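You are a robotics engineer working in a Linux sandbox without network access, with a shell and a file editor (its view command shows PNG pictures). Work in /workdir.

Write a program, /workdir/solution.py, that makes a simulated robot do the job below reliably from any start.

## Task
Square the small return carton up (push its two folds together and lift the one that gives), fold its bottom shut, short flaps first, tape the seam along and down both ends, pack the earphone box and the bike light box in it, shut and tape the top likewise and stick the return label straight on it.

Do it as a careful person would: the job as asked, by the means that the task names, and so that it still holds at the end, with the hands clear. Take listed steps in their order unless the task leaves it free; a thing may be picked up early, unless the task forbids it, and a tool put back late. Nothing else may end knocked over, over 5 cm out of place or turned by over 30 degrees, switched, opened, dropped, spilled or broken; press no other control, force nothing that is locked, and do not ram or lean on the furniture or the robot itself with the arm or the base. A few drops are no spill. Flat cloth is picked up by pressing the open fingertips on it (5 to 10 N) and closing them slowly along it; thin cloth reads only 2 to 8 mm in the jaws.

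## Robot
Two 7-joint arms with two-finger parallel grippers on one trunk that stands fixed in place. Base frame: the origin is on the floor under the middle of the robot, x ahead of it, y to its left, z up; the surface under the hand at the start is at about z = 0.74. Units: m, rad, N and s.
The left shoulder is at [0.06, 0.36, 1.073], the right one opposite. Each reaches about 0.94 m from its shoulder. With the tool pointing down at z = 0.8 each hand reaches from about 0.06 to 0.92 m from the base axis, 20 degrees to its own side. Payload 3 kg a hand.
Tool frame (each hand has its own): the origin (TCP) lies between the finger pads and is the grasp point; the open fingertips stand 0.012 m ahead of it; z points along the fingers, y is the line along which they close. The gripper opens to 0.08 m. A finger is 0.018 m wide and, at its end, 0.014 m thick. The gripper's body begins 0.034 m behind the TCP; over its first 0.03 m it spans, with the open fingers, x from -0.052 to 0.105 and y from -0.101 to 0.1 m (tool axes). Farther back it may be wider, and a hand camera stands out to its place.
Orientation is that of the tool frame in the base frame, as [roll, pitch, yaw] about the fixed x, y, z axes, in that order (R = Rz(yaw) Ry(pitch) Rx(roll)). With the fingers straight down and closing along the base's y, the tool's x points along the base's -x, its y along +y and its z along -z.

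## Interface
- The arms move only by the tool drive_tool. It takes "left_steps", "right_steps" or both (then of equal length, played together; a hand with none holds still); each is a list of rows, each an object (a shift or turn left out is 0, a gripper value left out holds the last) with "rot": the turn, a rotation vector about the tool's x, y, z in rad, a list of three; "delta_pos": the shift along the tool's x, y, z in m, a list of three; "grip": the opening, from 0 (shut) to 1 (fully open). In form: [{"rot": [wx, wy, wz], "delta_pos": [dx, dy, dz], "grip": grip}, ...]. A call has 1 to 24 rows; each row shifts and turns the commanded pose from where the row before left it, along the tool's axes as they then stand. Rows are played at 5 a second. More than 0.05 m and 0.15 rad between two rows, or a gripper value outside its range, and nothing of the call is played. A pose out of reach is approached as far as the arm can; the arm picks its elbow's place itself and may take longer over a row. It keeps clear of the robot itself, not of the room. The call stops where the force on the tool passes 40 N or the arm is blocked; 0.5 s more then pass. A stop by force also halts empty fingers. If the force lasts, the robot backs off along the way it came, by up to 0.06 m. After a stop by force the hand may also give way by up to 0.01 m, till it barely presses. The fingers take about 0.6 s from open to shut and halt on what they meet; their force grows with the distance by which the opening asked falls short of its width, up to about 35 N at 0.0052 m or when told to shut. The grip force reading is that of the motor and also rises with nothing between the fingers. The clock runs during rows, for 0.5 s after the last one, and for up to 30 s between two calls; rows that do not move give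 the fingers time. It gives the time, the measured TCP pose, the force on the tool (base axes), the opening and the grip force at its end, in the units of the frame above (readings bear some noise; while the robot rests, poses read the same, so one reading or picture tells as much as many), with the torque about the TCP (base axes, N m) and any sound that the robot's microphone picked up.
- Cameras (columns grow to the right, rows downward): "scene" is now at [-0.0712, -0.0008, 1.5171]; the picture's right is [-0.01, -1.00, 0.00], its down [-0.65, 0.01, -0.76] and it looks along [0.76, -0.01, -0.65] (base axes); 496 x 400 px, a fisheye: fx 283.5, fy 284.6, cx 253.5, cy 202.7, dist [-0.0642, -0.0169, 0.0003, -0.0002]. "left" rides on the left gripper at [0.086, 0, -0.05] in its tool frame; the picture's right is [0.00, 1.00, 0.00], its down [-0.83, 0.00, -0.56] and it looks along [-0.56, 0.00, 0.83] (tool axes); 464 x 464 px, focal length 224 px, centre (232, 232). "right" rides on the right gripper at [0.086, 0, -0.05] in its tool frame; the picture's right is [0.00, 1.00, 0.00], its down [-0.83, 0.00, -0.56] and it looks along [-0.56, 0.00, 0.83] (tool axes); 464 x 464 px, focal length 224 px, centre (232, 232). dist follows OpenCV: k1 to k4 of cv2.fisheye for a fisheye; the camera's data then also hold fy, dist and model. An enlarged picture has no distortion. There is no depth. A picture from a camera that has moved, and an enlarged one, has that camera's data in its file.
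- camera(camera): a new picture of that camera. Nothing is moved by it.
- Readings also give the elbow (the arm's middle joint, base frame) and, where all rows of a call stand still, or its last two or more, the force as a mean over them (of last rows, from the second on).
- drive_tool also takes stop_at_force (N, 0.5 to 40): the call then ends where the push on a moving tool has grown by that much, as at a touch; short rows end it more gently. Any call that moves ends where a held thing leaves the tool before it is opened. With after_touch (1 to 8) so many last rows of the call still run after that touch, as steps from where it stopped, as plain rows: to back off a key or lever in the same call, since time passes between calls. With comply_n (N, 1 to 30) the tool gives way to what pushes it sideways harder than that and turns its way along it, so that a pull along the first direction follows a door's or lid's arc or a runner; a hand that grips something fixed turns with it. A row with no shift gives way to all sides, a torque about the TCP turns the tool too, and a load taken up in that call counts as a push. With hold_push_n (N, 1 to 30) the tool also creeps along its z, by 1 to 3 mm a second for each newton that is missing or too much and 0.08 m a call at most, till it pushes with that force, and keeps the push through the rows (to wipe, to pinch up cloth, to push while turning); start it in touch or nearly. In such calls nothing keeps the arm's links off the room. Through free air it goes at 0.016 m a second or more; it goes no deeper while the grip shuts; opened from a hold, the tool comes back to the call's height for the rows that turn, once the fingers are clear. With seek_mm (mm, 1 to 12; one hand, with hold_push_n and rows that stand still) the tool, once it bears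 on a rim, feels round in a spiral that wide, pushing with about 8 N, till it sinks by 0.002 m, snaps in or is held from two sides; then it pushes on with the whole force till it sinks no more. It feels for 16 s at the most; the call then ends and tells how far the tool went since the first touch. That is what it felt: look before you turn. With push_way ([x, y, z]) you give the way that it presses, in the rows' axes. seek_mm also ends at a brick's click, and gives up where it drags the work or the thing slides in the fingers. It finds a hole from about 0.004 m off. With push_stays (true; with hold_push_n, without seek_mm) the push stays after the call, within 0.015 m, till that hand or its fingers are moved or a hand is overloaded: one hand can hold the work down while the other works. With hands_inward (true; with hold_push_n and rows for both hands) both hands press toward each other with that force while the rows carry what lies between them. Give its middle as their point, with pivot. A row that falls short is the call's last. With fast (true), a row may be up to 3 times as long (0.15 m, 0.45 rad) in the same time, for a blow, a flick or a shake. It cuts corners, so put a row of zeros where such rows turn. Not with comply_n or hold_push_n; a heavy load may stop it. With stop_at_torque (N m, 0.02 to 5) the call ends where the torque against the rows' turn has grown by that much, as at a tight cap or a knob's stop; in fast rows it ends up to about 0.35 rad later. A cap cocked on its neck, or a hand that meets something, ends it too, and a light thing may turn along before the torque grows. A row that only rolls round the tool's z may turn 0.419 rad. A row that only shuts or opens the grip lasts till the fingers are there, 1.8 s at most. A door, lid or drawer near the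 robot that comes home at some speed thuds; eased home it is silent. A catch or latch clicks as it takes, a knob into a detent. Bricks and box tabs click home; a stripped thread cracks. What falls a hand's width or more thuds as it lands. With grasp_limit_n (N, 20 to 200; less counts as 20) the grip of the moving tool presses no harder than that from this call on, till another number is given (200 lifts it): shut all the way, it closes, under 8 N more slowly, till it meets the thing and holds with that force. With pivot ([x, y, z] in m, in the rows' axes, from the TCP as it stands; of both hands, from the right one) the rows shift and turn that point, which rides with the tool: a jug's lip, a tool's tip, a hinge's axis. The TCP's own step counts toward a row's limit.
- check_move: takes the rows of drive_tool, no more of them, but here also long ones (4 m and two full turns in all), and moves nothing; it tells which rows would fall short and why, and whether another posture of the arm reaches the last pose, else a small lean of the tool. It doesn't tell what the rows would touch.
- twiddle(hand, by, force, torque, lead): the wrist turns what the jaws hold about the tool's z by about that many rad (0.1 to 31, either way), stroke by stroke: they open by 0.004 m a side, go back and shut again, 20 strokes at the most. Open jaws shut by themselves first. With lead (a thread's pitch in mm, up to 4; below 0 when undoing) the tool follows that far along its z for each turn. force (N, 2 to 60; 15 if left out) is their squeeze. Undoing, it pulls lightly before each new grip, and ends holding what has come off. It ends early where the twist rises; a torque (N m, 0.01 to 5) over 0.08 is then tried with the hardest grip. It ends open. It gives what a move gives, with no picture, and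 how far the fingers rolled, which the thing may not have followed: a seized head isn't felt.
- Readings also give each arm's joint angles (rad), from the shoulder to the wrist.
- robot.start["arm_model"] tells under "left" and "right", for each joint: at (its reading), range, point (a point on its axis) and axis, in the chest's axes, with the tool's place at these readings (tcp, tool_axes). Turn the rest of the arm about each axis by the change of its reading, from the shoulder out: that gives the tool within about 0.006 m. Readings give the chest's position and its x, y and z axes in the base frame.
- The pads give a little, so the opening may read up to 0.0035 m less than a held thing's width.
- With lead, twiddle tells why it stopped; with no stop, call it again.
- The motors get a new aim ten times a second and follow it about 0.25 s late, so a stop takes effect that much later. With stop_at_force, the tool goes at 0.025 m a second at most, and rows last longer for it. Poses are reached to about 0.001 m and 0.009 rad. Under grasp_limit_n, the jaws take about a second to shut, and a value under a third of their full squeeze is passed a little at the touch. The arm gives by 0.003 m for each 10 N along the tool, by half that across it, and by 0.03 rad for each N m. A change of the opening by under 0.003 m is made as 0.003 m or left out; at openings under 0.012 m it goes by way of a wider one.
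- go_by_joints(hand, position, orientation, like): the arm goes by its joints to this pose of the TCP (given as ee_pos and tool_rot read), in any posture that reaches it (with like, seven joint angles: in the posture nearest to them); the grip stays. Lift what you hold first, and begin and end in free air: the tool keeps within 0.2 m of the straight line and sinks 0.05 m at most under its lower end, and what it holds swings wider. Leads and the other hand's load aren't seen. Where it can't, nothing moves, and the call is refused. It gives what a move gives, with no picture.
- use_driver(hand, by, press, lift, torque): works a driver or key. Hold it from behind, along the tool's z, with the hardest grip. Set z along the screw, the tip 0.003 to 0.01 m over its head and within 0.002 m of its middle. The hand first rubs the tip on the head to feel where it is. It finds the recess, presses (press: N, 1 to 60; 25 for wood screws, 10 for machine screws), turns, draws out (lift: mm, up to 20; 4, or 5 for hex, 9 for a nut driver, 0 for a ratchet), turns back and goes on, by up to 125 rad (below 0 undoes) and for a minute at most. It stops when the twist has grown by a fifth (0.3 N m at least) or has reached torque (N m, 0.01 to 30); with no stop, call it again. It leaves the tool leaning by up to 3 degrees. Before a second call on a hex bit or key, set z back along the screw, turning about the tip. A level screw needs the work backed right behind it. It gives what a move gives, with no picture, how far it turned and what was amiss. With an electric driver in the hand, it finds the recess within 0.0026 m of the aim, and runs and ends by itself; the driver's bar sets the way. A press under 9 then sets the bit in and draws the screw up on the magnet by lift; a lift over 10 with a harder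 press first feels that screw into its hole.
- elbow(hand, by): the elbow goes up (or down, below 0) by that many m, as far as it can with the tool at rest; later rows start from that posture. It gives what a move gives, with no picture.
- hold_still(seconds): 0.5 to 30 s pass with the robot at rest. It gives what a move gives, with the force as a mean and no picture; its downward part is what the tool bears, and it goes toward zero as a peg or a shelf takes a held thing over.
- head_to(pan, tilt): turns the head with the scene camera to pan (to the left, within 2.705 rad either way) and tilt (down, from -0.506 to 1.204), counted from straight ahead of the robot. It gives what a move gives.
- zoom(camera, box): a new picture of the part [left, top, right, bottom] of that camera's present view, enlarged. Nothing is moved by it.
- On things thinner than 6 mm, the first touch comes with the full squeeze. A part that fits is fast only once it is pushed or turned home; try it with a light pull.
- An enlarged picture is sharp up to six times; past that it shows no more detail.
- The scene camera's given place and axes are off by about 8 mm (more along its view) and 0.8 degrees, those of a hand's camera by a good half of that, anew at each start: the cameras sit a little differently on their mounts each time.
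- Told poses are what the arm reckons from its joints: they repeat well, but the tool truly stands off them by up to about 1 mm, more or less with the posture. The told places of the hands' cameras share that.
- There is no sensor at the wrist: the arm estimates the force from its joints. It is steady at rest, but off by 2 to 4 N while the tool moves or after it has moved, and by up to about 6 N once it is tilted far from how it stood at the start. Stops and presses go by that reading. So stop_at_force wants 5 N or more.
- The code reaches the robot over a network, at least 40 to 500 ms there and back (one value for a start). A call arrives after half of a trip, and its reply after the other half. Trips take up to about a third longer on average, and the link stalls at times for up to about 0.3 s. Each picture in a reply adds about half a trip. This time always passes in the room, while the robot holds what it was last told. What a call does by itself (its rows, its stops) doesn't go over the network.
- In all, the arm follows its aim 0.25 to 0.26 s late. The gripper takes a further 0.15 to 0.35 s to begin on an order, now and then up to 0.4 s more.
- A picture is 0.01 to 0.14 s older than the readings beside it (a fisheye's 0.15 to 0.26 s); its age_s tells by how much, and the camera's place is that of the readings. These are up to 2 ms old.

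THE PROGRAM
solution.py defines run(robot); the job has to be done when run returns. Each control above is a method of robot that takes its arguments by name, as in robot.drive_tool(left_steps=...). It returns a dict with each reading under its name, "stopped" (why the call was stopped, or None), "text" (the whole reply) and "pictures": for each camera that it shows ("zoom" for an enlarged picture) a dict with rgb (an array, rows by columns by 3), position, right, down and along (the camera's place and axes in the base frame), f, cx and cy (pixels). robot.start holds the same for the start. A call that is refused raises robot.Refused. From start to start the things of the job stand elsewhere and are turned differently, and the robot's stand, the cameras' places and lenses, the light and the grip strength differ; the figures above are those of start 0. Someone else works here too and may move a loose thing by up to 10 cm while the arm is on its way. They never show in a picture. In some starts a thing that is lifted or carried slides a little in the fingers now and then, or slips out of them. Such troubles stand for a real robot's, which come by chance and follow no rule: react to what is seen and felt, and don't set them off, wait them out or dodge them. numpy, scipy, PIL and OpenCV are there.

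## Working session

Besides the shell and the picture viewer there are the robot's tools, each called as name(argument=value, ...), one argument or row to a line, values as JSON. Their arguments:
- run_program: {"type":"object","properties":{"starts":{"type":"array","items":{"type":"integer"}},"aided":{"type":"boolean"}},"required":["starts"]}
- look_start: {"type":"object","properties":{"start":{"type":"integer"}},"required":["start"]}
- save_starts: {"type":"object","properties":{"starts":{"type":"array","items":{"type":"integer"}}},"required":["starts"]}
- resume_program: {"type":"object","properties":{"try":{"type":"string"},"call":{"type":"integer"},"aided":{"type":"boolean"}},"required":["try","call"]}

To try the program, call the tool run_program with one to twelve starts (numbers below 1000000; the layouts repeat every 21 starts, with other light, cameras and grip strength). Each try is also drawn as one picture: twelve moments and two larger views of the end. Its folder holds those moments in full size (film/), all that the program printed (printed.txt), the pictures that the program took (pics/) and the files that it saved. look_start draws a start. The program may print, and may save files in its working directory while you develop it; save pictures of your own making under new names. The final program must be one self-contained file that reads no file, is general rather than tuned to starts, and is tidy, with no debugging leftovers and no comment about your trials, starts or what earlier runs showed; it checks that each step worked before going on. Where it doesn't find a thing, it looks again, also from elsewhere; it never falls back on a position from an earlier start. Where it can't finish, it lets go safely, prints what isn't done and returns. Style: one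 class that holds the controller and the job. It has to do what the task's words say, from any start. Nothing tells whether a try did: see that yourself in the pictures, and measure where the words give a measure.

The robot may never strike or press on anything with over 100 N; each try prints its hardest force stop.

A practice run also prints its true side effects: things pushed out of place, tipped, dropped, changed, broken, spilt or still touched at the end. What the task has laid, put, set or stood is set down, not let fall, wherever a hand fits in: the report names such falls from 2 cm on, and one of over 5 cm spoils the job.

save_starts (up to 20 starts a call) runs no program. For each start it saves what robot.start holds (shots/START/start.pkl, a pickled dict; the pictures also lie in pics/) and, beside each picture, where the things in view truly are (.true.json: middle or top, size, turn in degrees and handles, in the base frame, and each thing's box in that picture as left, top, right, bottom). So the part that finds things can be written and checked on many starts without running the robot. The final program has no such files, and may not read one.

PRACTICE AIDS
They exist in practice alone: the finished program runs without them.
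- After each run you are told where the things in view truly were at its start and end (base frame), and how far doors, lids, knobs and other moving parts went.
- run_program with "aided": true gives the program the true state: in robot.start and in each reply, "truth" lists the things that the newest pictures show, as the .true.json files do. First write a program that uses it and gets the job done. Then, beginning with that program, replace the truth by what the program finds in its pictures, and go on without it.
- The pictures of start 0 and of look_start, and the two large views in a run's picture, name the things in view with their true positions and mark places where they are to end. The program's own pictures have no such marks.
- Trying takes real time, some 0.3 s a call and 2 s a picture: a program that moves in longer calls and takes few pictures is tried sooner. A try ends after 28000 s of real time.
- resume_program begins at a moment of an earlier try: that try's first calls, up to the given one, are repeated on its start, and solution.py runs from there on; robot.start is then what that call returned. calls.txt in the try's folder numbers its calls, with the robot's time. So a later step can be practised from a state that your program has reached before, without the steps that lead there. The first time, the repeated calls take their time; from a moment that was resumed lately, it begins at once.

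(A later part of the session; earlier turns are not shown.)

```bash
cd /workdir && sed -n 520,1000p job.py
```

```text
        values, quality = fit(views, [self.carton.x, self.carton.y, self.carton.yaw] + [0] * 6, [0.02, 0.02, 5] + [0.3] * 6,
                              (0.02, 0.012, 0.008, 0.005, 0.004, 0.003), 0.02)
        if quality > 0.5:
            self.mounts = {hand: (self.mounts[hand][0], turn) for hand, turn in zip(HANDS, (values[3:6], values[6:]))}
        self.report('mounts %s %.2f' % (np.round(values[3:], 2), quality))

    def see(self, kind, hand):
        """Looks for a loose thing in a new picture and tells whether it is there."""
        shape, level, period, _ = model(kind)
        picture = self.picture(hand)
        score, guess = max(spots([picture], kind, shape, level, period, self.gun_line - 0.05 if kind == 'label' else 1.0))
        values, quality = fit([(picture, likeness(picture, kind), shape)], guess, (0.02, 0.02, 10),
                              (0.018, 0.012, 0.008, 0.005, 0.004, 0.003), 0.008)
        found = score > 0.3 and (kind != 'tape gun' or score + quality > 1.05)
        if found:
            x, y, yaw = values if quality > 0.4 else guess
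            middle = 55 + bearing('right', x, y) if kind == 'tape gun' else 90 * (kind in BOXES)
            self.things[kind] = frame(x, y, wrap(yaw, period, middle), FEEDER if kind == 'label' else 0)
        self.report('see %s %.2f %.2f %s' % (kind, score, quality, found))
        return found

    def search(self, kind):
        """Looks over the table for a loose thing, from one place after another."""
        for hand in sorted(HANDS, key=lambda hand: hand != model(kind)[3]):
            self.park(hand)
            for x, y, z, side in LOOKOUTS:
                self.go(hand, (vec(x, y * SIDE[hand], z), down(side * SIDE[hand]), 0.08), rest=2, slack=1.0)
                if self.see(kind, hand):
                    self.park(hand)
                    return
            self.park(hand)
        raise Trouble('the %s is not to be seen' % kind)

    def approach(self, kind, hover):
        """Hovers over a loose thing until a close picture shows it where the hand expects it, and gives its place."""
        _, _, period, hand = model(kind)
        for _ in range(4):
            expected = self.things[kind]
            hover(expected)
            if not self.see(kind, hand):
                self.withdraw(hand)
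                self.search(kind)
                continue
            found = self.things[kind]
            if close(frame(found.x, found.y, wrap(found.yaw, period, expected.yaw)), expected, 0.02, 15):
                return found
        raise Trouble('the %s does not stay in its place' % kind)

    def view_carton(self, azimuth):
        """Pictures of the carton from the left and the right, each from an azimuth counted from straight ahead."""
        distance, slant = (0.46, 34) if self.stance == 'flat' else (0.42, 42)
        middle = 0 if self.stance in ('flat', 'lying') else self.work_place().yaw
        poses = {}
        for hand in HANDS:
            side = middle + SIDE[hand] * azimuth
            camera = self.carton.point(up(self.rim - 0.04)) + distance * rz(side) @ vec(sin(slant), 0, cos(slant))
            poses[hand] = camera - down(side, 26 - slant) @ CAMERA, down(side, 26 - slant), 0.08
        self.both(poses, rest=2, slack=1.0)
        return [self.picture(hand) for hand in HANDS]

    def match_carton(self, pictures, states):
        """The quality, place and state (stance, flaps) that fit pictures best; what is expected is favoured."""
        likes = [likeness(picture, 'carton') for picture in pictures]

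        def match(state, guess, favour):
            views = [(picture, like, carton_shape(*state)) for picture, like in zip(pictures, likes)]
            (x, y, yaw, _), quality = fit(views, [*guess, 0], (0.02, 0.02, 8, 3), (0.04, 0.03, 0.02, 0.012, 0.008, 0.005, 0.004), 0.02)
            return quality + favour + 0.03 * (state == states[0]), frame(x, y, wrap(yaw, 180, self.carton.yaw)), state

        matches = [match(state, (self.carton.x, self.carton.y, self.carton.yaw), 0) for state in states]
        if max(quality for quality, _, _ in matches) < 0.65:
            matches += [match(state, guess, -0.06) for state in states
                        for _, guess in spots(pictures, 'carton', carton_shape(*state), RIMS[state[0]] - 0.04, 180)[::3]]
        return max(matches, key=lambda found: found[0])

    def find_carton(self, *states):
        """Finds where the carton is and which of some states it is in; the first is the expected one."""
        self.park(*HANDS)
        for azimuth, least in ((130, 0.5), (105, 0.42), (140, 0.4), (120, 0.35)):
            self.pictures = self.view_carton(azimuth)
            quality, place, state = self.match_carton(self.pictures, states or [(self.stance, self.flaps)])
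            self.report('match %.2f %s' % (quality, state))
            if quality > least:
                in_full_view = close(place, self.carton, 0.05, 360)
                self.carton, (self.stance, self.flaps) = place, state
                if in_full_view:
                    self.report('found carton')
                    return
        raise Trouble('the carton is not to be seen')

    def survey(self):
        """Calibrates the hand cameras and finds all things."""
        self.both({hand: (*self.parked(hand), 0.08) for hand in HANDS}, rest=2)
        for hand in HANDS:
            self.calibrate_by_pads(hand)
        overview = [self.picture(hand) for hand in HANDS]
        _, self.carton, _ = self.match_carton(overview, [('flat', OPEN)])
        self.find_carton()
        self.calibrate_by_carton(overview + self.pictures + self.view_carton(90))
        self.search('tape gun')
        self.gun_home = self.things['tape gun']
        self.gun_line = self.gun_home.y
        for kind in ('label', *BOXES):
            self.search(kind)
        self.gun_line += self.gun_crowding()

    # ---------------------------------------------------------------- places

    def squaring_place(self):
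        return frame(0.655, max(0.035, self.gun_line + 0.32), 0)

    def work_place(self):
        """Where the carton is folded and taped: clear of the gun, its seam toward the right arm."""
        y = np.clip(self.gun_line + 0.22, 0.0, 0.09)
        return frame(0.64 - 0.15 * y, y, -18 + 75 * y)

    def box_row(self):
        return max(0.445, self.squaring_place().y + 0.33)

    def at(self, x, y, z, axes, opening=None):
        """A pose given along the carton's seam, across it and above the hinges of its long flaps."""
        return self.carton.pose(vec(x, y, self.rim + z), axes, opening)

    # ---------------------------------------------------------------- boxes

    @staticmethod
    def box_grip(name, box, tilt):
        """The grip on a box from above and its lean along the box; with no tilt given it leans as the reach needs."""
        outward = bearing('left', box.x, box.y)
        side, across, depth = wrap(box.yaw, 180, outward + 72), 0.0, -0.001
        if tilt is None:
            lean = np.clip((np.linalg.norm(box.origin[:2] - SHOULDER) - 0.765) / 0.0042, 0, 28)
            tilt, across, depth = lean * cos(side - outward), lean * sin(side - outward), 0.008
        return box.point(up(TABLE + BOXES[name][2] - depth)), down(side, tilt) @ rx(-across), tilt

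    def take_box(self, name, tilt=None):
        """Grips a box gently and lifts it. Gives how far the hand is above the box's foot, and the box's height."""
        def hover(box):
            p, axes, _ = self.box_grip(name, box, tilt)
            self.go('left', (p - 0.1 * axes[:, 2] * vec(1, 1, 0) + up(0.1), axes), rest=2)

        self.go('left', (vec(0.6, 0.36, 1.02), down(100), 0.08))
        p, axes, tilt = self.box_grip(name, self.approach(name, hover), tilt)
        self.go('left', (p - 0.045 * axes[:, 2], axes), (p, axes), step=0.02, rest=1)
        self.grip('left', 0.0, limit=20)
        self.report('gripped ' + name)
        width, _, height = BOXES[name]
        if not height - 0.005 < self.opening('left') < width + 0.006:
            raise Trouble('the %s is not in the hand' % name)
        on_its_side = self.opening('left') < (width + height) / 2 - 0.002
        self.carried = SimpleNamespace(hand='left', set_down=lambda: self.put_box_aside(name, p[2], tilt))
        self.shift('left', up(0.02), step=0.01)
        self.shift('left', up(0.03) - 0.04 * axes[:, 2] * vec(1, 1, 0), step=0.02)
        return p[2] - TABLE, width if on_its_side else height

    def put_box_aside(self, name, height, tilt):
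        """Sets the carried box down in the row to the left of the carton, away from the other box."""
        others = [self.things[other].origin for other in BOXES if other != name and other not in self.packed]
        places = [vec(x, self.box_row(), 0) for x in (0.63, 0.76, 0.695, 0.80)]
        place = max(places, key=lambda p: min([np.linalg.norm(p - other) for other in others] + [0.125]))
        x, y, z = self.aim['left'][0]
        if y < 0.3 and self.stance == 'upright':
            self.shift('left', up(max(0.0, 0.98 - z)), step=0.02)
        self.go('left', (place + up(self.aim['left'][0][2]), down(90, tilt)), (place + up(height + 0.03),))
        self.go('left', (place + up(height + 0.001),), step=0.015, rest=1)
        self.carried = None
        self.grip('left', 0.08)
        self.shift('left', up(0.1))

    def set_aside(self, name, nearest):
        """Sees to it that a box lies within easy reach and no farther right than a line."""
        def move_box():
            self.take_box(name)
            self.carried.set_down()

        for tries_left in range(5, -1, -1):
            self.search(name)
            if self.things[name].y > nearest and self.things[name].x < 0.81:
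                return
            if tries_left:
                self.attempt(move_box)
        raise Trouble('the %s cannot be set aside' % name)

    def clear_work_area(self):
        for name in sorted(BOXES, key=lambda name: self.things[name].x):
            self.set_aside(name, self.box_row() - 0.03)

    # ---------------------------------------------------------------- squaring

    def slide_flat(self):
        """Presses on the flat carton with both hands and slides it square in front of the robot."""
        start, goal = self.carton, self.squaring_place()

        def hands(place, height):
            return {hand: (place.point(vec(0, 0.125 * SIDE[hand], TABLE + 2 * CARD + TIP + height)), down(90 * SIDE[hand]), 0.0)
                    for hand in HANDS}

        aside = frame(start.x, max(start.y, 0.3 * start.y + 0.7 * goal.y), start.yaw)
        self.both(hands(start, 0.12), hands(start, 0.015))
        self.both(hands(start, -0.002), step=0.005, rest=2)
        self.both(*[hands(between(aside, goal, share), -0.002) for share in np.linspace(0, 1, 6)], step=0.012, rest=1)
        self.both(hands(goal, 0.06), step=0.02)
        self.carton = goal

    def push_folds_together(self):
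        """Pushes the two folds together, lifts the right one and bends the tube past square till it stays."""
        x, y = self.carton.x, self.carton.y
        tube = min(y + HALF_W, 0.11)

        def base(angle):
            return np.interp(angle, [25, 75], [y + HALF_W, tube])

        def right(angle, gap=0.0, height=0.0):
            hinge = vec(x, base(angle) - HALF_L - 2 * HALF_W * cos(angle), TABLE + CARD + 2 * HALF_W * sin(angle))
            return hinge + vec(0, -0.007 - gap, 0.0115 + height), down(-90, np.interp(angle, [84, 88], [-5, 0])), 0.055

        def left(angle, gap=0.0, height=0.0):
            edge = vec(x, base(angle) + HALF_L + 0.0025 + gap, TABLE + height + np.interp(angle, [0, 40, 85], [0.0035, 0.006, 0.028]))
            axes = down(90, -np.interp(angle, [0, 30, 85], [8, 16, 38]))
            return edge - axes @ vec(-0.009, 0, TIP), axes, 0.055

        def hands(angle, gap=None, height=0.0):
            gap = -np.interp(angle, [8, 30, 50], [0.009, 0.002, 0.0]) if gap is None else gap
            return {'left': left(angle, gap, height), 'right': right(angle, gap, height)}

        self.both(hands(2, 0.012, 0.06))
        self.both(hands(2, 0.012, 0.007), step=0.02, rest=1)
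        self.both(hands(2, 0.012), hands(2, 0.0), hands(2), step=0.002, rest=1)
        self.report('squeezed')
        for angles in ([3, 4, 5, 6, 8, 10, 12, 15, 18], range(21, 52, 3), range(54, 85, 3)):
            self.both(*[hands(angle) for angle in angles], rest=2)
        self.go('right', right(88, 0.001, -0.0035), step=0.002, rest=2)
        self.report('pinned')
        self.go('left', left(85, 0.02, 0.002), step=0.003)
        self.go('left', left(85, 0.05, 0.03), left(85, 0.12, 0.2), self.parked('left'))
        self.go('right', *[right(angle, 0.002, -0.002) for angle in range(90, 135, 4)], rest=2)
        self.report('overbent')
        self.wait(20)
        self.go('right', *[right(angle, 0.002, -0.002) for angle in range(128, 91, -4)])
        self.go('right', right(92, 0.002, 0.01), step=0.003)
        self.shift('right', vec(-0.02, -0.03, 0.1))
        self.carton, self.stance = frame(x, tube, 0), 'lying'

    def square_up(self):
        self.find_carton()
        for _ in range(7):
            in_place = close(self.carton, self.squaring_place(), 0.02, 2.5)
            self.attempt(self.push_folds_together if in_place else self.slide_flat)
            self.find_carton(*sorted((('lying', OPEN), ('flat', OPEN)), key=lambda state: state[0] != self.stance))
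            if self.stance == 'lying':
                return
        raise Trouble('the carton does not stay square')

    def lift_tube(self):
        """Takes the lying tube by its upper flap, stands it bottom up and turns it to the work place."""
        start, goal = self.carton, self.work_place()
        half_height = FLAP + WALL / 2
        grasp = vec(0.019 - half_height, 0, HALF_W + CARD / 2)

        def held(place, pitch=0.0, lift=0.0, back=0.0):
            middle = vec(-back, 0, TABLE + half_height * sin(pitch) + (HALF_W + CARD) * cos(pitch) + lift)
            return place.pose(middle + ry(pitch) @ grasp, ry(pitch) @ down(-90) @ rx(90))

        self.go('right', (vec(0.5, -0.05, 1.08), down(200), 0.05))
        self.jump('right', held(start, lift=0.12, back=0.055), [1.32, 0.72, -0.35, 1.93, -1.95, 1.14, 1.19])
        self.go('right', held(start, back=0.055))
        self.go('right', held(start), step=0.015, rest=1)
        self.grip('right', 0.0, limit=30)
        self.report('pinched')
        if abs(self.opening('right') - CARD) > 0.0025:
            raise Trouble('the flap is not between the fingers')
        stood, turned = frame(0.6, max(0.06, goal.y + 0.02), 0), frame(goal.x, goal.y, goal.yaw - 90)
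        path = [held(between(start, stood, pitch / 90), pitch, np.interp(pitch, [0, 10, 30, 90], [0, 0.01, 0.025, 0.02]))
                for pitch in range(0, 91, 10)]
        path += [held(between(stood, turned, share), 90, 0.02) for share in np.linspace(0.1, 1, 10)]
        self.carton = frame(stood.x, stood.y, 35)
        self.go('right', *path, step=0.02, turn=0.1, rest=1)
        self.go('right', held(turned, 90), step=0.005, rest=2)
        self.grip('right', 0.04)
        self.shift('right', up(0.06), step=0.02)
        self.carton, self.stance = goal, 'bottom up'

    def stand_bottom_up(self):
        for _ in range(4):
            self.attempt(self.lift_tube)
            self.find_carton(*sorted((('bottom up', OPEN), ('lying', OPEN)), key=lambda state: state[0] != self.stance))
            if self.stance == 'bottom up':
                return
        raise Trouble('the carton cannot be stood up')

    # ---------------------------------------------------------------- shifting the standing carton

    def pushing_height(self):
        """How far above the hinges of the long flaps the fingers go to push the carton about."""
        return FLAP - 0.012 if self.flaps[0] == 0 else -0.012

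    def push_round(self, angle):
        """Pushes the carton at opposite corners, so that it turns clockwise on the spot."""
        start = self.carton
        faces = [(side * spot, side * outward) for side in (1, -1)
                 for spot, outward in ((vec(-HALF_L - CARD, 0.05, 0), vec(-1, 0, 0)), (vec(-0.05, -HALF_W - CARD, 0), vec(0, -1, 0)))]
        spot, outward = max(faces, key=lambda face: (rz(start.yaw - angle / 2) @ face[0])[1] / np.linalg.norm(face[0]))

        def hands(turn, gap, lift=0.0):
            place = frame(start.x, start.y, start.yaw - turn, self.rim + self.pushing_height() + lift)
            finger = abs(place.axes @ outward) @ vec(0.013, 0.009, 0)
            return {hand: (place.point(SIDE[hand] * (spot + outward * (finger + gap))), down(90 * SIDE[hand], -10), 0.0) for hand in HANDS}

        self.both(hands(0, 0.012, 0.1))
        self.both(hands(0, 0.012), step=0.02)
        self.carton = frame(start.x, start.y, start.yaw - angle / 2)
        self.both(*[hands(turn, 0) for turn in np.linspace(0, angle, 19)], step=0.008, rest=1)
        self.both(hands(angle, 0.012), hands(angle, 0.012, 0.1), step=0.015)
        self.carton = frame(start.x, start.y, start.yaw - angle)

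    def straighten(self):
        """Takes the carton between the open fingers of both hands and slides it to the work place."""
        start, goal = self.carton, self.work_place()

        def hands(place, gap, lift=0.0):
            return {hand: place.pose(vec(0, SIDE[hand] * (HALF_W + CARD + 0.011 + gap), self.rim + self.pushing_height() + lift),
                                     down(90 * SIDE[hand], -10), 0.08) for hand in HANDS}

        self.both(hands(start, 0.015, 0.1))
        self.both(hands(start, 0.015), step=0.02)
        self.both(hands(start, -0.003), step=0.004, rest=1)
        self.report('between the hands')
        self.both(*[hands(between(start, goal, share), -0.003) for share in np.linspace(0.2, 1, 5)], step=0.008, turn=0.05, rest=1)
        self.both(hands(goal, 0.015), step=0.005)
        self.both(hands(goal, 0.015, 0.1), step=0.025)
        self.carton = goal

    def bring_to_work_place(self, distance=0.02, angle=4):
        """Turns and slides the standing carton till it is at the work place; a small rest is put up with."""
        goal = self.work_place()
        for tries in range(7):
            if close(self.carton, goal, distance + 0.003 * tries, angle + 0.7 * tries):
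                return
            if self.carton.yaw - goal.yaw > 25:
                self.attempt(self.push_round, min(self.carton.yaw - goal.yaw, 92))
            else:
                self.attempt(self.straighten)
            self.find_carton()
        raise Trouble('the carton cannot be brought to its place')

    def turn_round(self):
        """Makes the carton's ends change places."""
        self.carton = frame(self.carton.x, self.carton.y, self.carton.yaw + 180)
        self.front_is_left = not self.front_is_left
        self.taped = {{'near end': 'far end', 'far end': 'near end'}.get(part, part) for part in self.taped}
        self.bring_to_work_place()

    # ---------------------------------------------------------------- folding

    def fold_short_flaps(self):
        """Pinches both short flaps to true the carton, then pushes them in past level till their creases keep the fold."""
        def hands(out, tip, opening, twist=0.0):
            return {hand: self.at(end * (HALF_L + out), y, tip + TIP - 0.004, down(twist - 90, lean), opening)
                    for hand, end, y, lean in (('left', -1, -0.002, 0), ('right', 1, 0.0076, -15))}

        self.both(hands(0.002, 0.12, 0.05))
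        self.both(hands(0.002, 0.058, 0.05), step=0.02)
        self.both(hands(0.002, 0.058, 0.0, 1.0), rest=6, grasp_limit_n=200)
        self.report('trued')
        self.both(hands(0.002, 0.058, 0.012, 1.0), rest=3)
        self.both(hands(0.002, 0.095, 0.012), hands(0.042, 0.095, 0.012), hands(0.042, 0.048, 0.012), step=0.02)
        self.both(*[hands(0.042 - 0.016 * k, 0.048 - 0.016 * k, 0.012 + 0.068 * k) for k in np.linspace(0, 1, 12)], rest=2)
        self.both(hands(0.026, 0.02, 0.08), hands(0.024, 0.0, 0.08), step=0.005, rest=2)
        self.both(hands(0.024, -0.012, 0.08), step=0.004, rest=2)
        self.wait(7)
        self.report('short flaps held')
        given = all(self.lag(hand)[2] < 0.009 for hand in HANDS)
        self.both(hands(0.024, 0.03, 0.08), step=0.012)
        self.both(hands(0.024, 0.12, 0.08))
        if not given:
            raise Trouble('a short flap has jammed')

    def fold_long_flaps(self):
        """The left hand holds the short flaps while the right turns one long flap in; then it sweeps the other."""
        def pinch(angle, x, lift=0.0):
            return self.at(*(vec(x, -HALF_W, lift) + rx(-angle) @ vec(0, -CARD / 2, 0.052)), rx(-angle) @ down(0, 90))

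        def hold(tip):
            return self.at(0, -0.013, tip + 0.0145, down(-90, 25), 0.08)

        def sweep(angle, gap=0.0, lift=0.0):
            r = np.interp(angle, [0, 90], [0.056, 0.035])
            y = HALF_W - r * sin(angle) + (CARD + gap) * cos(angle) - 0.04
            y = max(y, HALF_W - FLAP * sin(angle) + CARD + gap - 0.04) if angle < 0 else y
            return self.at(-0.005, y, r * cos(angle) + (CARD + gap) * sin(angle) + TIP + lift, down(180), 0.08)

        left_angle, right_angle = self.flaps[:2]
        short_flaps_loose = right_angle <= 0
        self.move(left=hold(0.12), right=(self.carton.point(vec(-0.1, -0.25, 1.08)), down(200), 0.05))
        self.jump('right', pinch(right_angle, -0.19, 0.06), [1.15, 0.33, -0.3, 2.33, -1.88, 1.31, -0.43])
        self.move(left=hold(0.03 if short_flaps_loose else 0.12), right=pinch(right_angle, -0.16), step=0.025)
        self.move(left=hold(-0.001 if short_flaps_loose else 0.12), right=pinch(right_angle, -0.098), step=0.01, rest=1)
        self.grip('right', 0.0, limit=200)
        self.report('holding')
        if abs(self.opening('right') - CARD) > 0.0025:
            raise Trouble('the long flap is not between the fingers')
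        if short_flaps_loose:
            self.go('right', *[pinch(angle, -0.098) for angle in np.arange(right_angle, 46, 4)], rest=1)
            p, axes, _ = hold(0)
            self.go('left', (p - 0.03 * axes[:, 2],), step=0.01)
            self.shift('left', up(0.1))
        self.move(left=sweep(left_angle, 0.018, 0.07), right=pinch(65, -0.098))
        self.go('left', sweep(left_angle, 0.018), step=0.025)
        self.go('left', *[sweep(angle) for angle in np.arange(left_angle, 66, 5)], step=0.01, rest=1)
        self.grip('right', 0.012)
        self.go('right', pinch(65, -0.17), step=0.015)
        self.go('left', sweep(80), sweep(90, -0.008), step=0.004, rest=2)
        self.report('straddled')
        self.shift('right', vec(-0.04, -0.12, 0.08))
        self.jump('right', (vec(0.52, -0.3, 1.05), down(180)), HOME['right'])
        self.wait(2)
        self.shift('left', up(0.05), step=0.012)

    def bend_flaps(self, action, goal, *partly):
        """Works on the flaps until they are seen to rest at the given angles."""
        for _ in range(3):
            before = self.flaps
            possible = (goal, before, *partly) if self.attempt(action) else (before, *partly)
            self.find_carton(*[(self.stance, flaps) for flaps in dict.fromkeys(possible)])
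            if self.flaps == goal:
                return
        raise Trouble('the flaps do not stay as they are bent')

    def fold_shut(self):
        self.bring_to_work_place(0.03, 7)
        long_flap = self.flaps[0]
        self.bend_flaps(self.fold_short_flaps, (long_flap, long_flap, SHORT_FOLD, SHORT_FOLD))
        self.bend_flaps(self.fold_long_flaps, FOLDED, FOLDED, (long_flap, *FOLDED[1:]))

    # ---------------------------------------------------------------- the tape gun

    def gun_crowding(self):
        """How far the gun's handle has to come to the left for the palm to clear the label feeder."""
        feeder = self.things['label'].point(block(np.linspace(-0.05, 0.093, 15), span(0.059), (0,)))
        feeder = self.things['tape gun'].local(feeder)
        beside = feeder[abs(feeder[:, 0] - GUN_GRIP[0]) < 0.04, 1]
        return np.clip(beside.max(initial=-1.0) - GUN_GRIP[1] + 0.114, 0, 0.025)

    @staticmethod
    def on_handle(gun, height=0.0, opening=None):
        """The right hand's pose on the handle of a lying gun, or above it."""
        return gun.pose(GUN_GRIP + up(height), down(180), opening)

    def find_gun(self):
        """Hovers over the gun and gives its place."""
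        def hover(gun):
            p, axes, _ = self.on_handle(gun, 0.09)
            high = vec(min(p[0], 0.72), p[1], max(self.rim + 0.09, 0.95))
            if self.is_parked('right') and abs(gun.yaw) > 30:
                self.go('right', (high, down(180 + gun.yaw / 2), 0.08), (high, axes))
            self.go('right', (p, axes, 0.08), rest=2)

        self.park('right')
        return self.approach('tape gun', hover)

    def give_gun_room(self):
        """Where the feeder leaves the palm no room, the fingers draw the handle away from it."""
        gun = self.find_gun()
        for _ in range(3):
            shift = self.gun_crowding()
            if shift < 0.005:
                break
            self.things['tape gun'] = frame(*gun.point(vec(0, shift, 0))[:2], gun.yaw)
            self.go('right', *[self.on_handle(self.things['tape gun'], height) for height in (0.04, 0)], step=0.015, rest=1)
            self.go('right', *[(*self.aim['right'], width) for width in np.linspace(0.08, 0.02, 13)], rest=3, grasp_limit_n=200)
            self.report('gun drawn aside')
            self.let_gun_go()
            gun = self.find_gun()
        self.gun_home = gun

    def grip_gun(self):
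        gun = self.find_gun()
        self.go('right', self.on_handle(gun, 0.04, 0.05), self.on_handle(gun), step=0.015, rest=1)
        self.grip('right', 0.0, limit=200)
        self.gun_slide = np.zeros(2)
        self.report('gun gripped')
```

```bash
cd /workdir && sed -n 1000,1479p job.py
```

```text
        self.report('gun gripped')
        if abs(self.opening('right') - HANDLE_WIDTH) > 0.004:
            raise Trouble('the tape gun is not in the hand')

    def let_gun_go(self):
        self.carried = None
        self.grip('right', 0.05)
        self.shift('right', up(0.09), step=0.03)

    def slide_gun(self, goal):
        """Slides the lying gun by its handle; it is swung crosswise only beyond the carton and the feeder."""
        self.grip_gun()
        start, room = self.things['tape gun'], vec(0.82, self.gun_line + 0.04, 0)
        path = []
        for share in np.linspace(0, 1, 21):
            place = between(start, goal, share)
            place = between(place, frame(*room[:2], place.yaw), sin(place.yaw) ** 2 * min(1, 4 * share, 4 - 4 * share))
            path.append(self.on_handle(place, 0.002))
        self.go('right', *path, step=0.012, turn=0.08, rest=1)
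        self.report('gun slid')
        self.let_gun_go()

    def measure_gun_slide(self):
        """Sees how far the handle has slid toward the fingertips and pivoted between the pads."""
        picture = self.picture('right')

        def shape(slide, pivot, along):
            return [picture.tcp + (handle_solid() @ down(180) @ ry(pivot).T + vec(along, 0, slide)) @ picture.tool.T]

        values, quality = fit([(picture, lambda rgb: np.clip(2.4 * tint(rgb, 'tape gun'), -0.3, 1.3), shape)],
                              (*self.gun_slide, -0.008), (0.005, 15, 0.01), (0.012, 0.008, 0.005, 0.003, 0.002), 0.004)
        if quality > 0.4:
            self.gun_slide = values[:2]
        self.report('gun slide %s %.2f' % (np.round(values * [1000, 1, 1000], 1), quality))

    def with_gun(self, p, axes, opening=None):
        """The hand's pose that puts the gun where a hand at the given pose would have it if it had not slid."""
        slide, pivot = self.gun_slide
        axes = axes @ ry(-pivot)
        return p - slide * axes[:, 2], axes, opening

    @staticmethod
    def gun_axes(turn):
        """The hand's axes some way through the turn of 120 degrees that takes the gun from lying to upright."""
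        spin = Rotation.from_matrix(GUN_UPRIGHT @ down(180).T).as_rotvec(degrees=True)
        return rz(-0.45 * max(0, turn - 50)) @ turning(spin * turn / 120) @ down(180)

    def gun_raising(self, gun):
        """Poses that turn a lying gun nearly upright while its head, too heavy for the grip, slides on the table."""
        head = gun.point(GUN_GRIP + down(180) @ ROLLER) * vec(1, 1, 0)
        poses = [self.on_handle(gun)[:2]]
        for turn, share in zip((2, 6, 12, 20, 30, 40, 50, 60, 70, 80, GUN_LEAN), (0, 0, 0.03, 0.15, 0.35, 0.55, 0.75, 0.9, 1, 1, 1)):
            axes = rz(gun.yaw * (1 - share)) @ self.gun_axes(turn)
            lean = np.hypot(*axes[:2, 2])
            height = max(-0.029 * axes[2, 2] + 0.006 * lean, -0.025 * axes[2, 2] + ROLLER_R * lean)
            poses.append((head + vec((0.78 - head[0]) * share, 0, TABLE + height + 0.001) - axes @ ROLLER, axes))
        return poses

    def take_gun(self):
        self.grip_gun()
        self.carried = SimpleNamespace(hand='right', set_down=self.lay_gun_down)
        self.go('right', *self.gun_raising(self.things['tape gun'])[1:], step=0.02, turn=0.1)
        self.shift('right', up(0.03), step=0.015, rest=2)
        self.measure_gun_slide()
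        if np.any(abs(self.gun_slide) > (0.009, 4.5)):
            raise Trouble('the tape gun has slid in the fingers')

    def lay_gun_down(self):
        """Lays the gun in its place, from the air or from wherever the hand is in raising it."""
        p, axes = self.gun_raising(self.gun_home)[-1]
        if self.aim['right'][0][2] > p[2] + 0.01:
            self.go('right', (p + up(0.03), axes), step=0.03, turn=0.12, rest=2)
            self.measure_gun_slide()
        poses = [self.with_gun(*pose) for pose in self.gun_raising(self.gun_home)]
        self.go('right', *[pose for pose in poses[:0:-1] if pose[0][2] < self.aim['right'][0][2] + 0.005], poses[0],
                step=0.02, turn=0.1, rest=1)
        self.report('gun back')
        self.let_gun_go()
        self.things['tape gun'] = self.gun_home

    def tidy_gun(self):
        """Sees to it that the gun lies in its place, and tells whether it does."""
        for tries_left in range(4, -1, -1):
            if not self.attempt(self.search, 'tape gun'):
                break
            if close(self.things['tape gun'], self.gun_home, 0.025, 10):
                return True
            if tries_left:
                self.attempt(self.slide_gun, self.gun_home)
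        print('The tape gun is not back in its place.')
        return False

    # ---------------------------------------------------------------- taping

    def roller(self, x, z, slant, y=0.0):
        """The right hand's pose with the gun's roller over the seam; slant leans the handle toward the robot."""
        axes = ry(-slant) @ GUN_UPRIGHT
        return self.with_gun(*self.at(*(vec(x, y, z) - axes @ ROLLER), axes))

    def steadying(self, x, y, z, lean):
        """The open left hand leaning out beside the carton, with its upper fingertip over a point of the top."""
        axes = down(180) @ rx(lean)
        return self.at(*(vec(x, y, CARD + z) - axes @ vec(0, -0.04, TIP)), axes, 0.08)

    def steady_carton(self):
        self.go('left', self.steadying(0.03, 0.14, 0.05, 50), self.steadying(0.03, 0.056, 0.015, 50), step=0.03)
        self.go('left', self.steadying(0.03, 0.056, -0.009, 50), step=0.005, rest=2)

    def load(self):
        """The force on the gun in the carton's axes, and its torque about the fingers."""
        return np.append(self.force('right') @ self.carton.axes, self.now['right_torque'] @ self.axes('right')[:, 2])

    def roll(self, stops, inward, push, depth, tries):
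        """Rolls along one face through stops (x, z, slant), keeping up a push. Where no tape is heard to run, it
        goes back and presses harder. Gives the depth that the push needed, or None if the tape did not take."""
        across = inward[0] < 0
        give = 0.0017 if across else 0.0005

        def pose(stop, deep):
            return self.roller(*(vec(*stop[:2]) + deep * inward), stop[2])

        def missing():
            load = self.load() - self.idle_load
            return push - (load[3] / ROLLER[0] if across else -load[[0, 2]] @ inward)

        for _ in range(3 if across else 8):
            self.go('right', pose(stops[0], depth), step=0.004, rest=3)
            self.report('press %.4f %.1f' % (depth, push - missing()))
            if missing() < 0.15 * push:
                break
            depth += min(0.8 * give * missing(), 0.004)
        for start, end in zip(stops, stops[1:]):
            for attempt in range(tries):
                if attempt:
                    self.go('right', pose(end, depth - 0.012), pose(start, depth - 0.012), step=0.006)
                    depth += 0.002
                    self.go('right', pose(start, depth), step=0.004, rest=1)
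                self.heard = ''
                self.go('right', pose(end, depth), step=0.005, turn=0.05, rest=3)
                self.report('roll %s %.4f %.1f %s' % (np.round(end, 3), depth, push - missing(), self.heard))
                if 'rip' in self.heard:
                    depth += np.clip(0.5 * give * missing(), -0.002, 0.002)
                    break
            else:
                return None
        return depth

    def tape_far_end(self, first):
        """Tapes up the far end and round its edge, and tells whether the tape took."""
        wall, top = HALF_L + CARD + ROLLER_R, CARD + ROLLER_R
        self.go('right', self.roller(wall + 0.012, -TAIL, 6), step=0.02)
        depth = self.roll([(wall, z, 6) for z in (-TAIL, -0.033, -0.009)], vec(-1, 0), 5.6, 0.008, 2)
        if depth is not None:
            self.go('right', *[self.roller(wall - ROLLER_R + (ROLLER_R - depth) * cos(angle), (top - 0.004) * sin(angle), 6)
                               for angle in range(0, 76, 15)], step=0.003)
        self.go('right', self.roller(wall + (0.004 if depth is None else -0.002), top + 0.005, 6),
                self.roller(first, top + 0.005, 0), step=0.006)
        return depth is not None

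    def tape_along(self, stops, depth):
        depth = self.roll([(x, CARD + ROLLER_R, slant) for x, slant in stops], vec(0, -1), 8, depth, 5)
        if depth is None:
            raise Trouble('the tape does not take on the seam')
        return depth

    def tape_near_end(self, depth):
        """Swings the gun round the near edge, tapes down that end and cuts the strip by tipping the gun."""
        self.go('right', *[self.roller(-HALF_L - 0.021 * sin(angle), 0.02 * cos(angle), 6 + angle * 98 / 90)
                           for angle in range(0, 91, 10)], self.roller(-HALF_L - 0.021, -0.009, 104), step=0.005, rest=3)
        self.idle_load = self.load()
        if self.roll([(-HALF_L - CARD - ROLLER_R, z, 104) for z in (-0.009, -0.033, -TAIL)], vec(1, 0), 6.5, depth, 3) is None:
            raise Trouble('the tape does not take on the near end')
        self.taped.add('near end')
        self.heard = ''
        self.go('right', *[self.roller(np.interp(slant, [24, 35, 55, 80, 104], [-0.2, -0.17, -0.155, -0.145, -0.135]), -TAIL, slant)
                           for slant in range(104, 23, -8)], self.roller(-0.2, 0.04, 18), step=0.02, turn=0.1)
        self.report('away ' + self.heard)

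    def carrying(self, x, y, z):
        """The right hand's pose with the roller at a point by the carton and the gun leaning toward its flat side."""
        return self.carton.point(vec(x, y, self.rim + z)) - self.gun_axes(GUN_LEAN) @ ROLLER, self.gun_axes(GUN_LEAN)

    def leave_carton(self):
        self.go('right', self.carrying(-0.04, -0.17, 0.03), step=0.03, turn=0.12)
        self.lay_gun_down()

    def break_off(self):
        """Lifts the gun clear in the middle of a strip and lays it down."""
        roller = self.carton.local(self.position('right') + self.axes('right') @ ROLLER)
        self.shift('right', up(self.rim + 0.1 - roller[2]), step=0.02, slack=1.0)
        self.leave_carton()

    def lay_strip(self):
        """Lays one strip: up the far end if the grip is strong enough to press there, along the seam and down the
        near end. A seam that is taped already only gets the last part."""
        whole = 'seam' not in self.taped
        if whole:
            self.go('left', self.at(-0.04, 0, 0.08, down(180), 0.08))
            self.go('left', self.at(-0.04, 0, 0.05, down(180)), self.at(-0.04, 0, TIP - 0.005, down(180)), step=0.008)
        else:
            self.go('left', self.at(-0.02, 0.19, 0.14, down(180), 0.08))
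            self.steady_carton()
        self.take_gun()
        first = HALF_L - 0.007 if whole else -0.02
        far_end = whole and 'far end' not in self.taped and self.now['right_finger_force'] > 28
        start = (HALF_L + 0.04, -TAIL, 6) if far_end else (first, 0.03, -8)
        self.carried.set_down = self.break_off
        self.go('right', self.carrying(HALF_L + 0.06, -0.17, start[1]), self.roller(*start), step=0.03, turn=0.12, rest=3)
        self.idle_load = self.load()
        depth = 0.001
        if whole:
            far_end = far_end and self.tape_far_end(first)
            depth = self.tape_along([(first, 0), (0.08, -4), (0.055, -8)], depth)
            if far_end:
                self.taped.add('far end')
            self.shift('left', up(0.03), step=0.01)
            self.go('left', self.at(-0.04, 0.17, 0.06, down(180)), step=0.03)
            self.steady_carton()
        stops = np.linspace(min(first, 0.055), -HALF_L + 0.004, 6 if whole else 3)
        depth = self.tape_along([(x, np.interp(x, [-0.05, 0.055], [6, -8])) for x in stops], depth)
        self.taped.add('seam')
        self.tape_near_end(depth)
        self.leave_carton()

    def seam_shows_tape(self):
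        """Whether the latest pictures show tape along the seam, at the height that it has in the present stance."""
        seam = self.carton.point(block(np.linspace(-0.1, 0.1, 11), span(0.012), (self.rim + CARD,)))
        return max(share_like(picture, 'tape', seam) for picture in self.pictures) > 0.7

    def tape_seam(self):
        self.taped = set()
        if self.stance == 'bottom up':
            self.attempt(self.give_gun_room)
        for _ in range(8):
            if {'seam', 'near end'} <= self.taped:
                self.turn_round()
            self.bring_to_work_place()
            self.attempt(self.lay_strip)
            gun_in_place = self.tidy_gun()
            self.find_carton((self.stance, SHUT), (self.stance, FOLDED))
            if not self.seam_shows_tape():
                self.taped.discard('seam')
            self.flaps = SHUT if 'seam' in self.taped else self.flaps
            self.report('taped %s' % sorted(self.taped))
            if len(self.taped) == 3:
                return
            if not gun_in_place:
                raise Trouble('the tape gun cannot be brought back to its place')
        raise Trouble('the tape does not hold')

    # ---------------------------------------------------------------- turning over and packing

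    def flip(self):
        """Clamps the long walls between the fingertips of both hands and turns the carton end over end."""
        start, goal = self.carton, self.work_place()
        low, high, squeeze = TABLE + FLAP + WALL / 2, 0.925, -0.005

        def clamp(place, turn, middle, gap):
            slope = np.interp(turn, [0, 60, 120, 180], [12, 0, 0, -12])
            poses = {}
            for hand in HANDS:
                axes = down(90 * SIDE[hand], slope - 90)
                tip = vec(0, SIDE[hand] * (HALF_W + CARD + gap + 0.009 * abs(sin(slope))), -0.016)
                poses[hand] = place.pose(up(middle) + ry(turn) @ (tip - TIP * axes[:, 2]), ry(turn) @ axes, 0.08)
            return poses

        self.both({hand: self.at(0, 0.2 * SIDE[hand], 0.12, down(90 * SIDE[hand], -25), 0.08) for hand in HANDS})
        self.both(clamp(start, 0, low + 0.13, 0.05), clamp(start, 0, low, 0.012))
        self.both(clamp(start, 0, low, squeeze), step=0.003, rest=2)
        self.report('clamped')
        if (self.lag('left') - self.lag('right')) @ start.axes[:, 1] < 0.005:
            raise Trouble('the carton is not between the hands')
        self.both(clamp(start, 0, low + 0.015, squeeze), clamp(goal, 0, high, squeeze), step=0.012, rest=2)
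        for turns in (range(5, 91, 5), range(95, 181, 5)):
            self.both(*[clamp(goal, turn, high, squeeze) for turn in turns], rest=2)
        low = TABLE + CARD + WALL / 2
        self.both(clamp(goal, 180, low + 0.015, squeeze), step=0.015)
        self.both(clamp(goal, 180, low, squeeze), step=0.004, rest=2)
        self.report('set down')
        self.carton = goal
        self.both(clamp(goal, 180, low, 0.015), step=0.005)
        self.both(clamp(goal, 180, low + 0.04, 0.03), clamp(goal, 180, 1.04, 0.1))
        for hand in HANDS:
            self.jump(hand, self.parked(hand), HOME[hand])

    def turn_upright(self):
        for _ in range(3):
            self.bring_to_work_place(0.02, 6)
            self.attempt(self.flip)
            self.find_carton()
            if not self.seam_shows_tape():
                self.stance, self.flaps = 'upright', OPEN
                self.find_carton()
                return
        raise Trouble('the carton cannot be turned upright')

    def spread_long_flaps(self):
        """Bends both long flaps outward so that a hand fits into the carton."""
        def hands(angle, gap=0.0, lift=0.0):
            poses = {}
            for hand in HANDS:
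                axes = down(90 * SIDE[hand], -25)
                edge = vec(0, SIDE[hand] * (HALF_W + 0.058 * sin(angle) - gap), 0.058 * cos(angle) + lift)
                poses[hand] = self.at(*(edge - axes @ vec(0.009, 0, TIP)), axes, 0.05)
            return poses

        self.both(hands(0, 0.018, 0.08))
        self.both(hands(0, 0.018), step=0.02)
        self.both(*[hands(angle, np.interp(angle, [0, 25], [0.008, 0])) for angle in range(0, 56, 5)], rest=2)
        self.wait(6)
        self.both(hands(15, 0.01), step=0.01)
        self.both(hands(15, 0.01, 0.08))

    def in_carton(self, height):
        """The left hand's pose over the middle of the carton, leaning so that its camera clears the rim."""
        return self.at(0, 0.001, height, down(90, PACKING_TILT))

    def put_box_in(self, name):
        """Takes a box and sets it down in the middle of the carton, on what lies there."""
        reach, height = self.take_box(name, PACKING_TILT)
        x, y, _ = self.aim['left'][0]
        self.go('left', (vec(0.32 + x / 2, y, 0.98), down(90, PACKING_TILT)), self.in_carton(0.14), step=0.03)
        self.go('left', self.in_carton(0.05), step=0.02, rest=2)
        self.go('left', self.in_carton(TABLE + CARD + sum(self.packed.values()) + reach + 0.005 - self.rim), step=0.008, rest=2)
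        self.report('inside')
        self.carried = None
        self.grip('left', 0.075)
        self.go('left', self.in_carton(0.13), step=0.015)
        self.packed[name] = height

    def is_inside(self, name):
        self.go('left', self.in_carton(0.13), rest=2)
        floor = self.carton.point(block(np.arange(-0.1, 0.1, 0.005), np.arange(-0.07, 0.07, 0.005), (TABLE + 0.05,)))
        share = share_like(self.picture('left'), name, floor, 0.3)
        self.report('packed %s %.3f' % (name, share))
        return share > 0.035

    def pack(self):
        self.bring_to_work_place(0.03, 7)
        self.bend_flaps(self.spread_long_flaps, SPREAD, SPREAD)
        for name in BOXES:
            for _ in range(6):
                self.set_aside(name, 0.25)
                self.attempt(self.put_box_in, name)
                inside = self.is_inside(name)
                self.find_carton()
                if inside:
                    self.packed.setdefault(name, BOXES[name][2])
                    break
                self.packed.pop(name, None)
            else:
                raise Trouble('the %s cannot be packed' % name)

    # ---------------------------------------------------------------- the label

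    @staticmethod
    def scooping(label, x, z, opening):
        """The right hand leaning over a label, with the edge of its lower fingertip at a point along and above it."""
        axes = down(270) @ rx(90 - LABEL_PITCH)
        return label.pose(vec(x, 0, z) - axes @ vec(0, opening / 2, TIP), axes, opening)

    def holding_tab(self, label, angle, opening, lift=0.0):
        """The grip on the raised tab while the rest of the label stands on its far end at an angle."""
        body = 2 * LABEL_HALF[0] - LABEL_TAB
        return self.scooping(label, LABEL_HALF[0] - body * cos(angle) - 0.01 * cos(LABEL_PITCH),
                             body * sin(angle) + 0.01 * sin(LABEL_PITCH) + lift, opening)

    def take_label(self):
        """Raises the tab that overhangs the feeder with one finger, pinches it and peels the label off."""
        wide = 0.06

        def hover(label):
            outward = bearing('right', label.x - 0.14, label.y)
            wrist = np.clip((label.yaw - outward) / 12, -1.2, 1.2)
            self.grip('right', wide)
            self.jump('right', self.scooping(label, -0.09, 0.06, wide),
                      [np.radians(outward), 0.5, 0.0, 2.1, wrist, 0.2, -1.57 - 1.4 * wrist])
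            self.wait(0.5)

        def raising(angle, opening, back=0.0):
            edge = vec(LABEL_TAB - LABEL_HALF[0] - 0.028 * cos(angle) - back, 0.028 * sin(angle))
            return self.scooping(label, *(edge + 0.019 * vec(cos(LABEL_PITCH), -sin(LABEL_PITCH))), opening)

        label = self.approach('label', hover)
        self.go('right', self.scooping(label, -0.064, 0.005, wide), raising(-10, wide, 0.009), step=0.01)
        self.go('right', raising(-10, wide), step=0.004, rest=1)
        self.go('right', *[raising(angle, wide) for angle in range(-5, LABEL_PITCH + 1, 5)], rest=1)
        self.go('right', *[raising(LABEL_PITCH, width) for width in np.linspace(wide, 0, 16)], rest=4, grasp_limit_n=200)
        self.report('label pinched')
        self.go('right', *[self.scooping(label, x, z, 0) for x, z in ((-0.035, 0.025), (-0.05, 0.06), (-0.08, 0.16))], step=0.01)
        self.report('label peeled')

    def label_place(self):
        return frame(*self.carton.point(vec(0, HALF_W / 2, 0))[:2], self.carton.yaw, self.rim + CARD)

    def stick_label(self):
        """Lays the label on the front flap, far end first; the left hand pins it while the right lets go."""
        def pin(y, z):
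            return self.steadying(0.042, y, z, 54)

        self.take_label()
        place = self.label_place()
        self.jump('right', self.holding_tab(place, LABEL_PITCH + 5, 0, 0.06), [0.7, 0.5, 0.0, 1.9, -0.9, 0.55, 0.1])
        self.report('label over')
        self.go('right', self.holding_tab(place, LABEL_PITCH + 5, 0, 0.01), step=0.02)
        self.go('right', *[self.holding_tab(place, angle, 0) for angle in range(LABEL_PITCH + 5, -1, -5)], step=0.005, rest=2)
        self.report('label laid')
        self.go('left', pin(0.17, 0.1), pin(0.12, 0.015))
        self.go('left', pin(0.063, 0.012), pin(0.063, -0.007), step=0.006, rest=2)
        self.report('label pinned')
        self.go('right', *[self.holding_tab(place, 0, width) for width in (0.012, 0.02)], rest=3)
        self.shift('right', place.axes @ vec(-0.035, 0, 0.003), step=0.004, rest=2)
        self.report('label left')
        self.shift('right', place.axes @ vec(-0.035, -0.03, 0.08), step=0.015)
        self.jump('right', self.parked('right'), HOME['right'])
        self.go('left', pin(0.07, 0.04), step=0.01)
        self.report('label free')

    def press_label(self, label):
        """Presses the label on with the fingertips, from its far end to its tab."""
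        for x in (0.035, 0.005, -0.025, -0.04):
            self.go('left', label.pose(vec(x, 0, 0.035), down(180), 0.025))
            self.go('left', label.pose(vec(x, 0, TIP - 0.005), down(180)), step=0.006, rest=4)
            self.report('label pressed')
            self.go('left', label.pose(vec(x, 0, 0.035), down(180)), step=0.01)

    def see_label_on_carton(self):
        """The label's place on the front flap in the latest pictures, or None."""
        place = self.label_place()
        shape = slab_shape(*LABEL_HALF, self.rim + CARD + 0.001)
        views = [(picture, likeness(picture, 'label'), shape) for picture in self.pictures]
        values, quality = fit(views, (place.x, place.y, place.yaw), (0.01, 0.01, 6), (0.02, 0.012, 0.008, 0.005, 0.004), 0.008)
        self.report('label seen %s %.1f %.2f' % (np.round(place.local(vec(*values[:2], 0))[:2] * 1000, 1), values[2] - place.yaw, quality))
        return frame(*values, place.origin[2]) if quality > 0.4 else None

    def label_carton(self):
        if not self.front_is_left:
            self.turn_round()
        for _ in range(3):
            self.bring_to_work_place(0.02, 7)
            self.search('label')
            self.attempt(self.stick_label)
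            self.find_carton()
            label = self.see_label_on_carton()
            if label and self.attempt(self.press_label, label):
                self.find_carton()
                label = self.see_label_on_carton()
                if label and close(label, self.label_place(), 0.02, 8):
                    self.park(*HANDS)
                    return
                raise Trouble('the label does not sit straight')
        raise Trouble('the label cannot be stuck on')

    # ---------------------------------------------------------------- the job

    def report(self, what):
        pass

    def steps(self):
        return [('find the things', self.survey), ('clear the work area', self.clear_work_area),
                ('square the carton', self.square_up), ('stand it bottom up', self.stand_bottom_up),
                ('fold the bottom', self.fold_shut), ('tape the bottom', self.tape_seam),
                ('turn it upright', self.turn_upright), ('pack the boxes', self.pack),
                ('fold the top', self.fold_shut), ('tape the top', self.tape_seam), ('stick the label on', self.label_carton)]

    def run(self):
        steps = self.steps()
        for done, (_, step) in enumerate(steps):
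            try:
                step()
            except self.mishaps as mishap:
                self.let_go()
                print('Stopped:', mishap)
                print('Not done:', ', '.join(name for name, _ in steps[done:]))
                return
        print('The carton is packed, taped and labelled.')


def run(robot):
    Job(robot).run()
```

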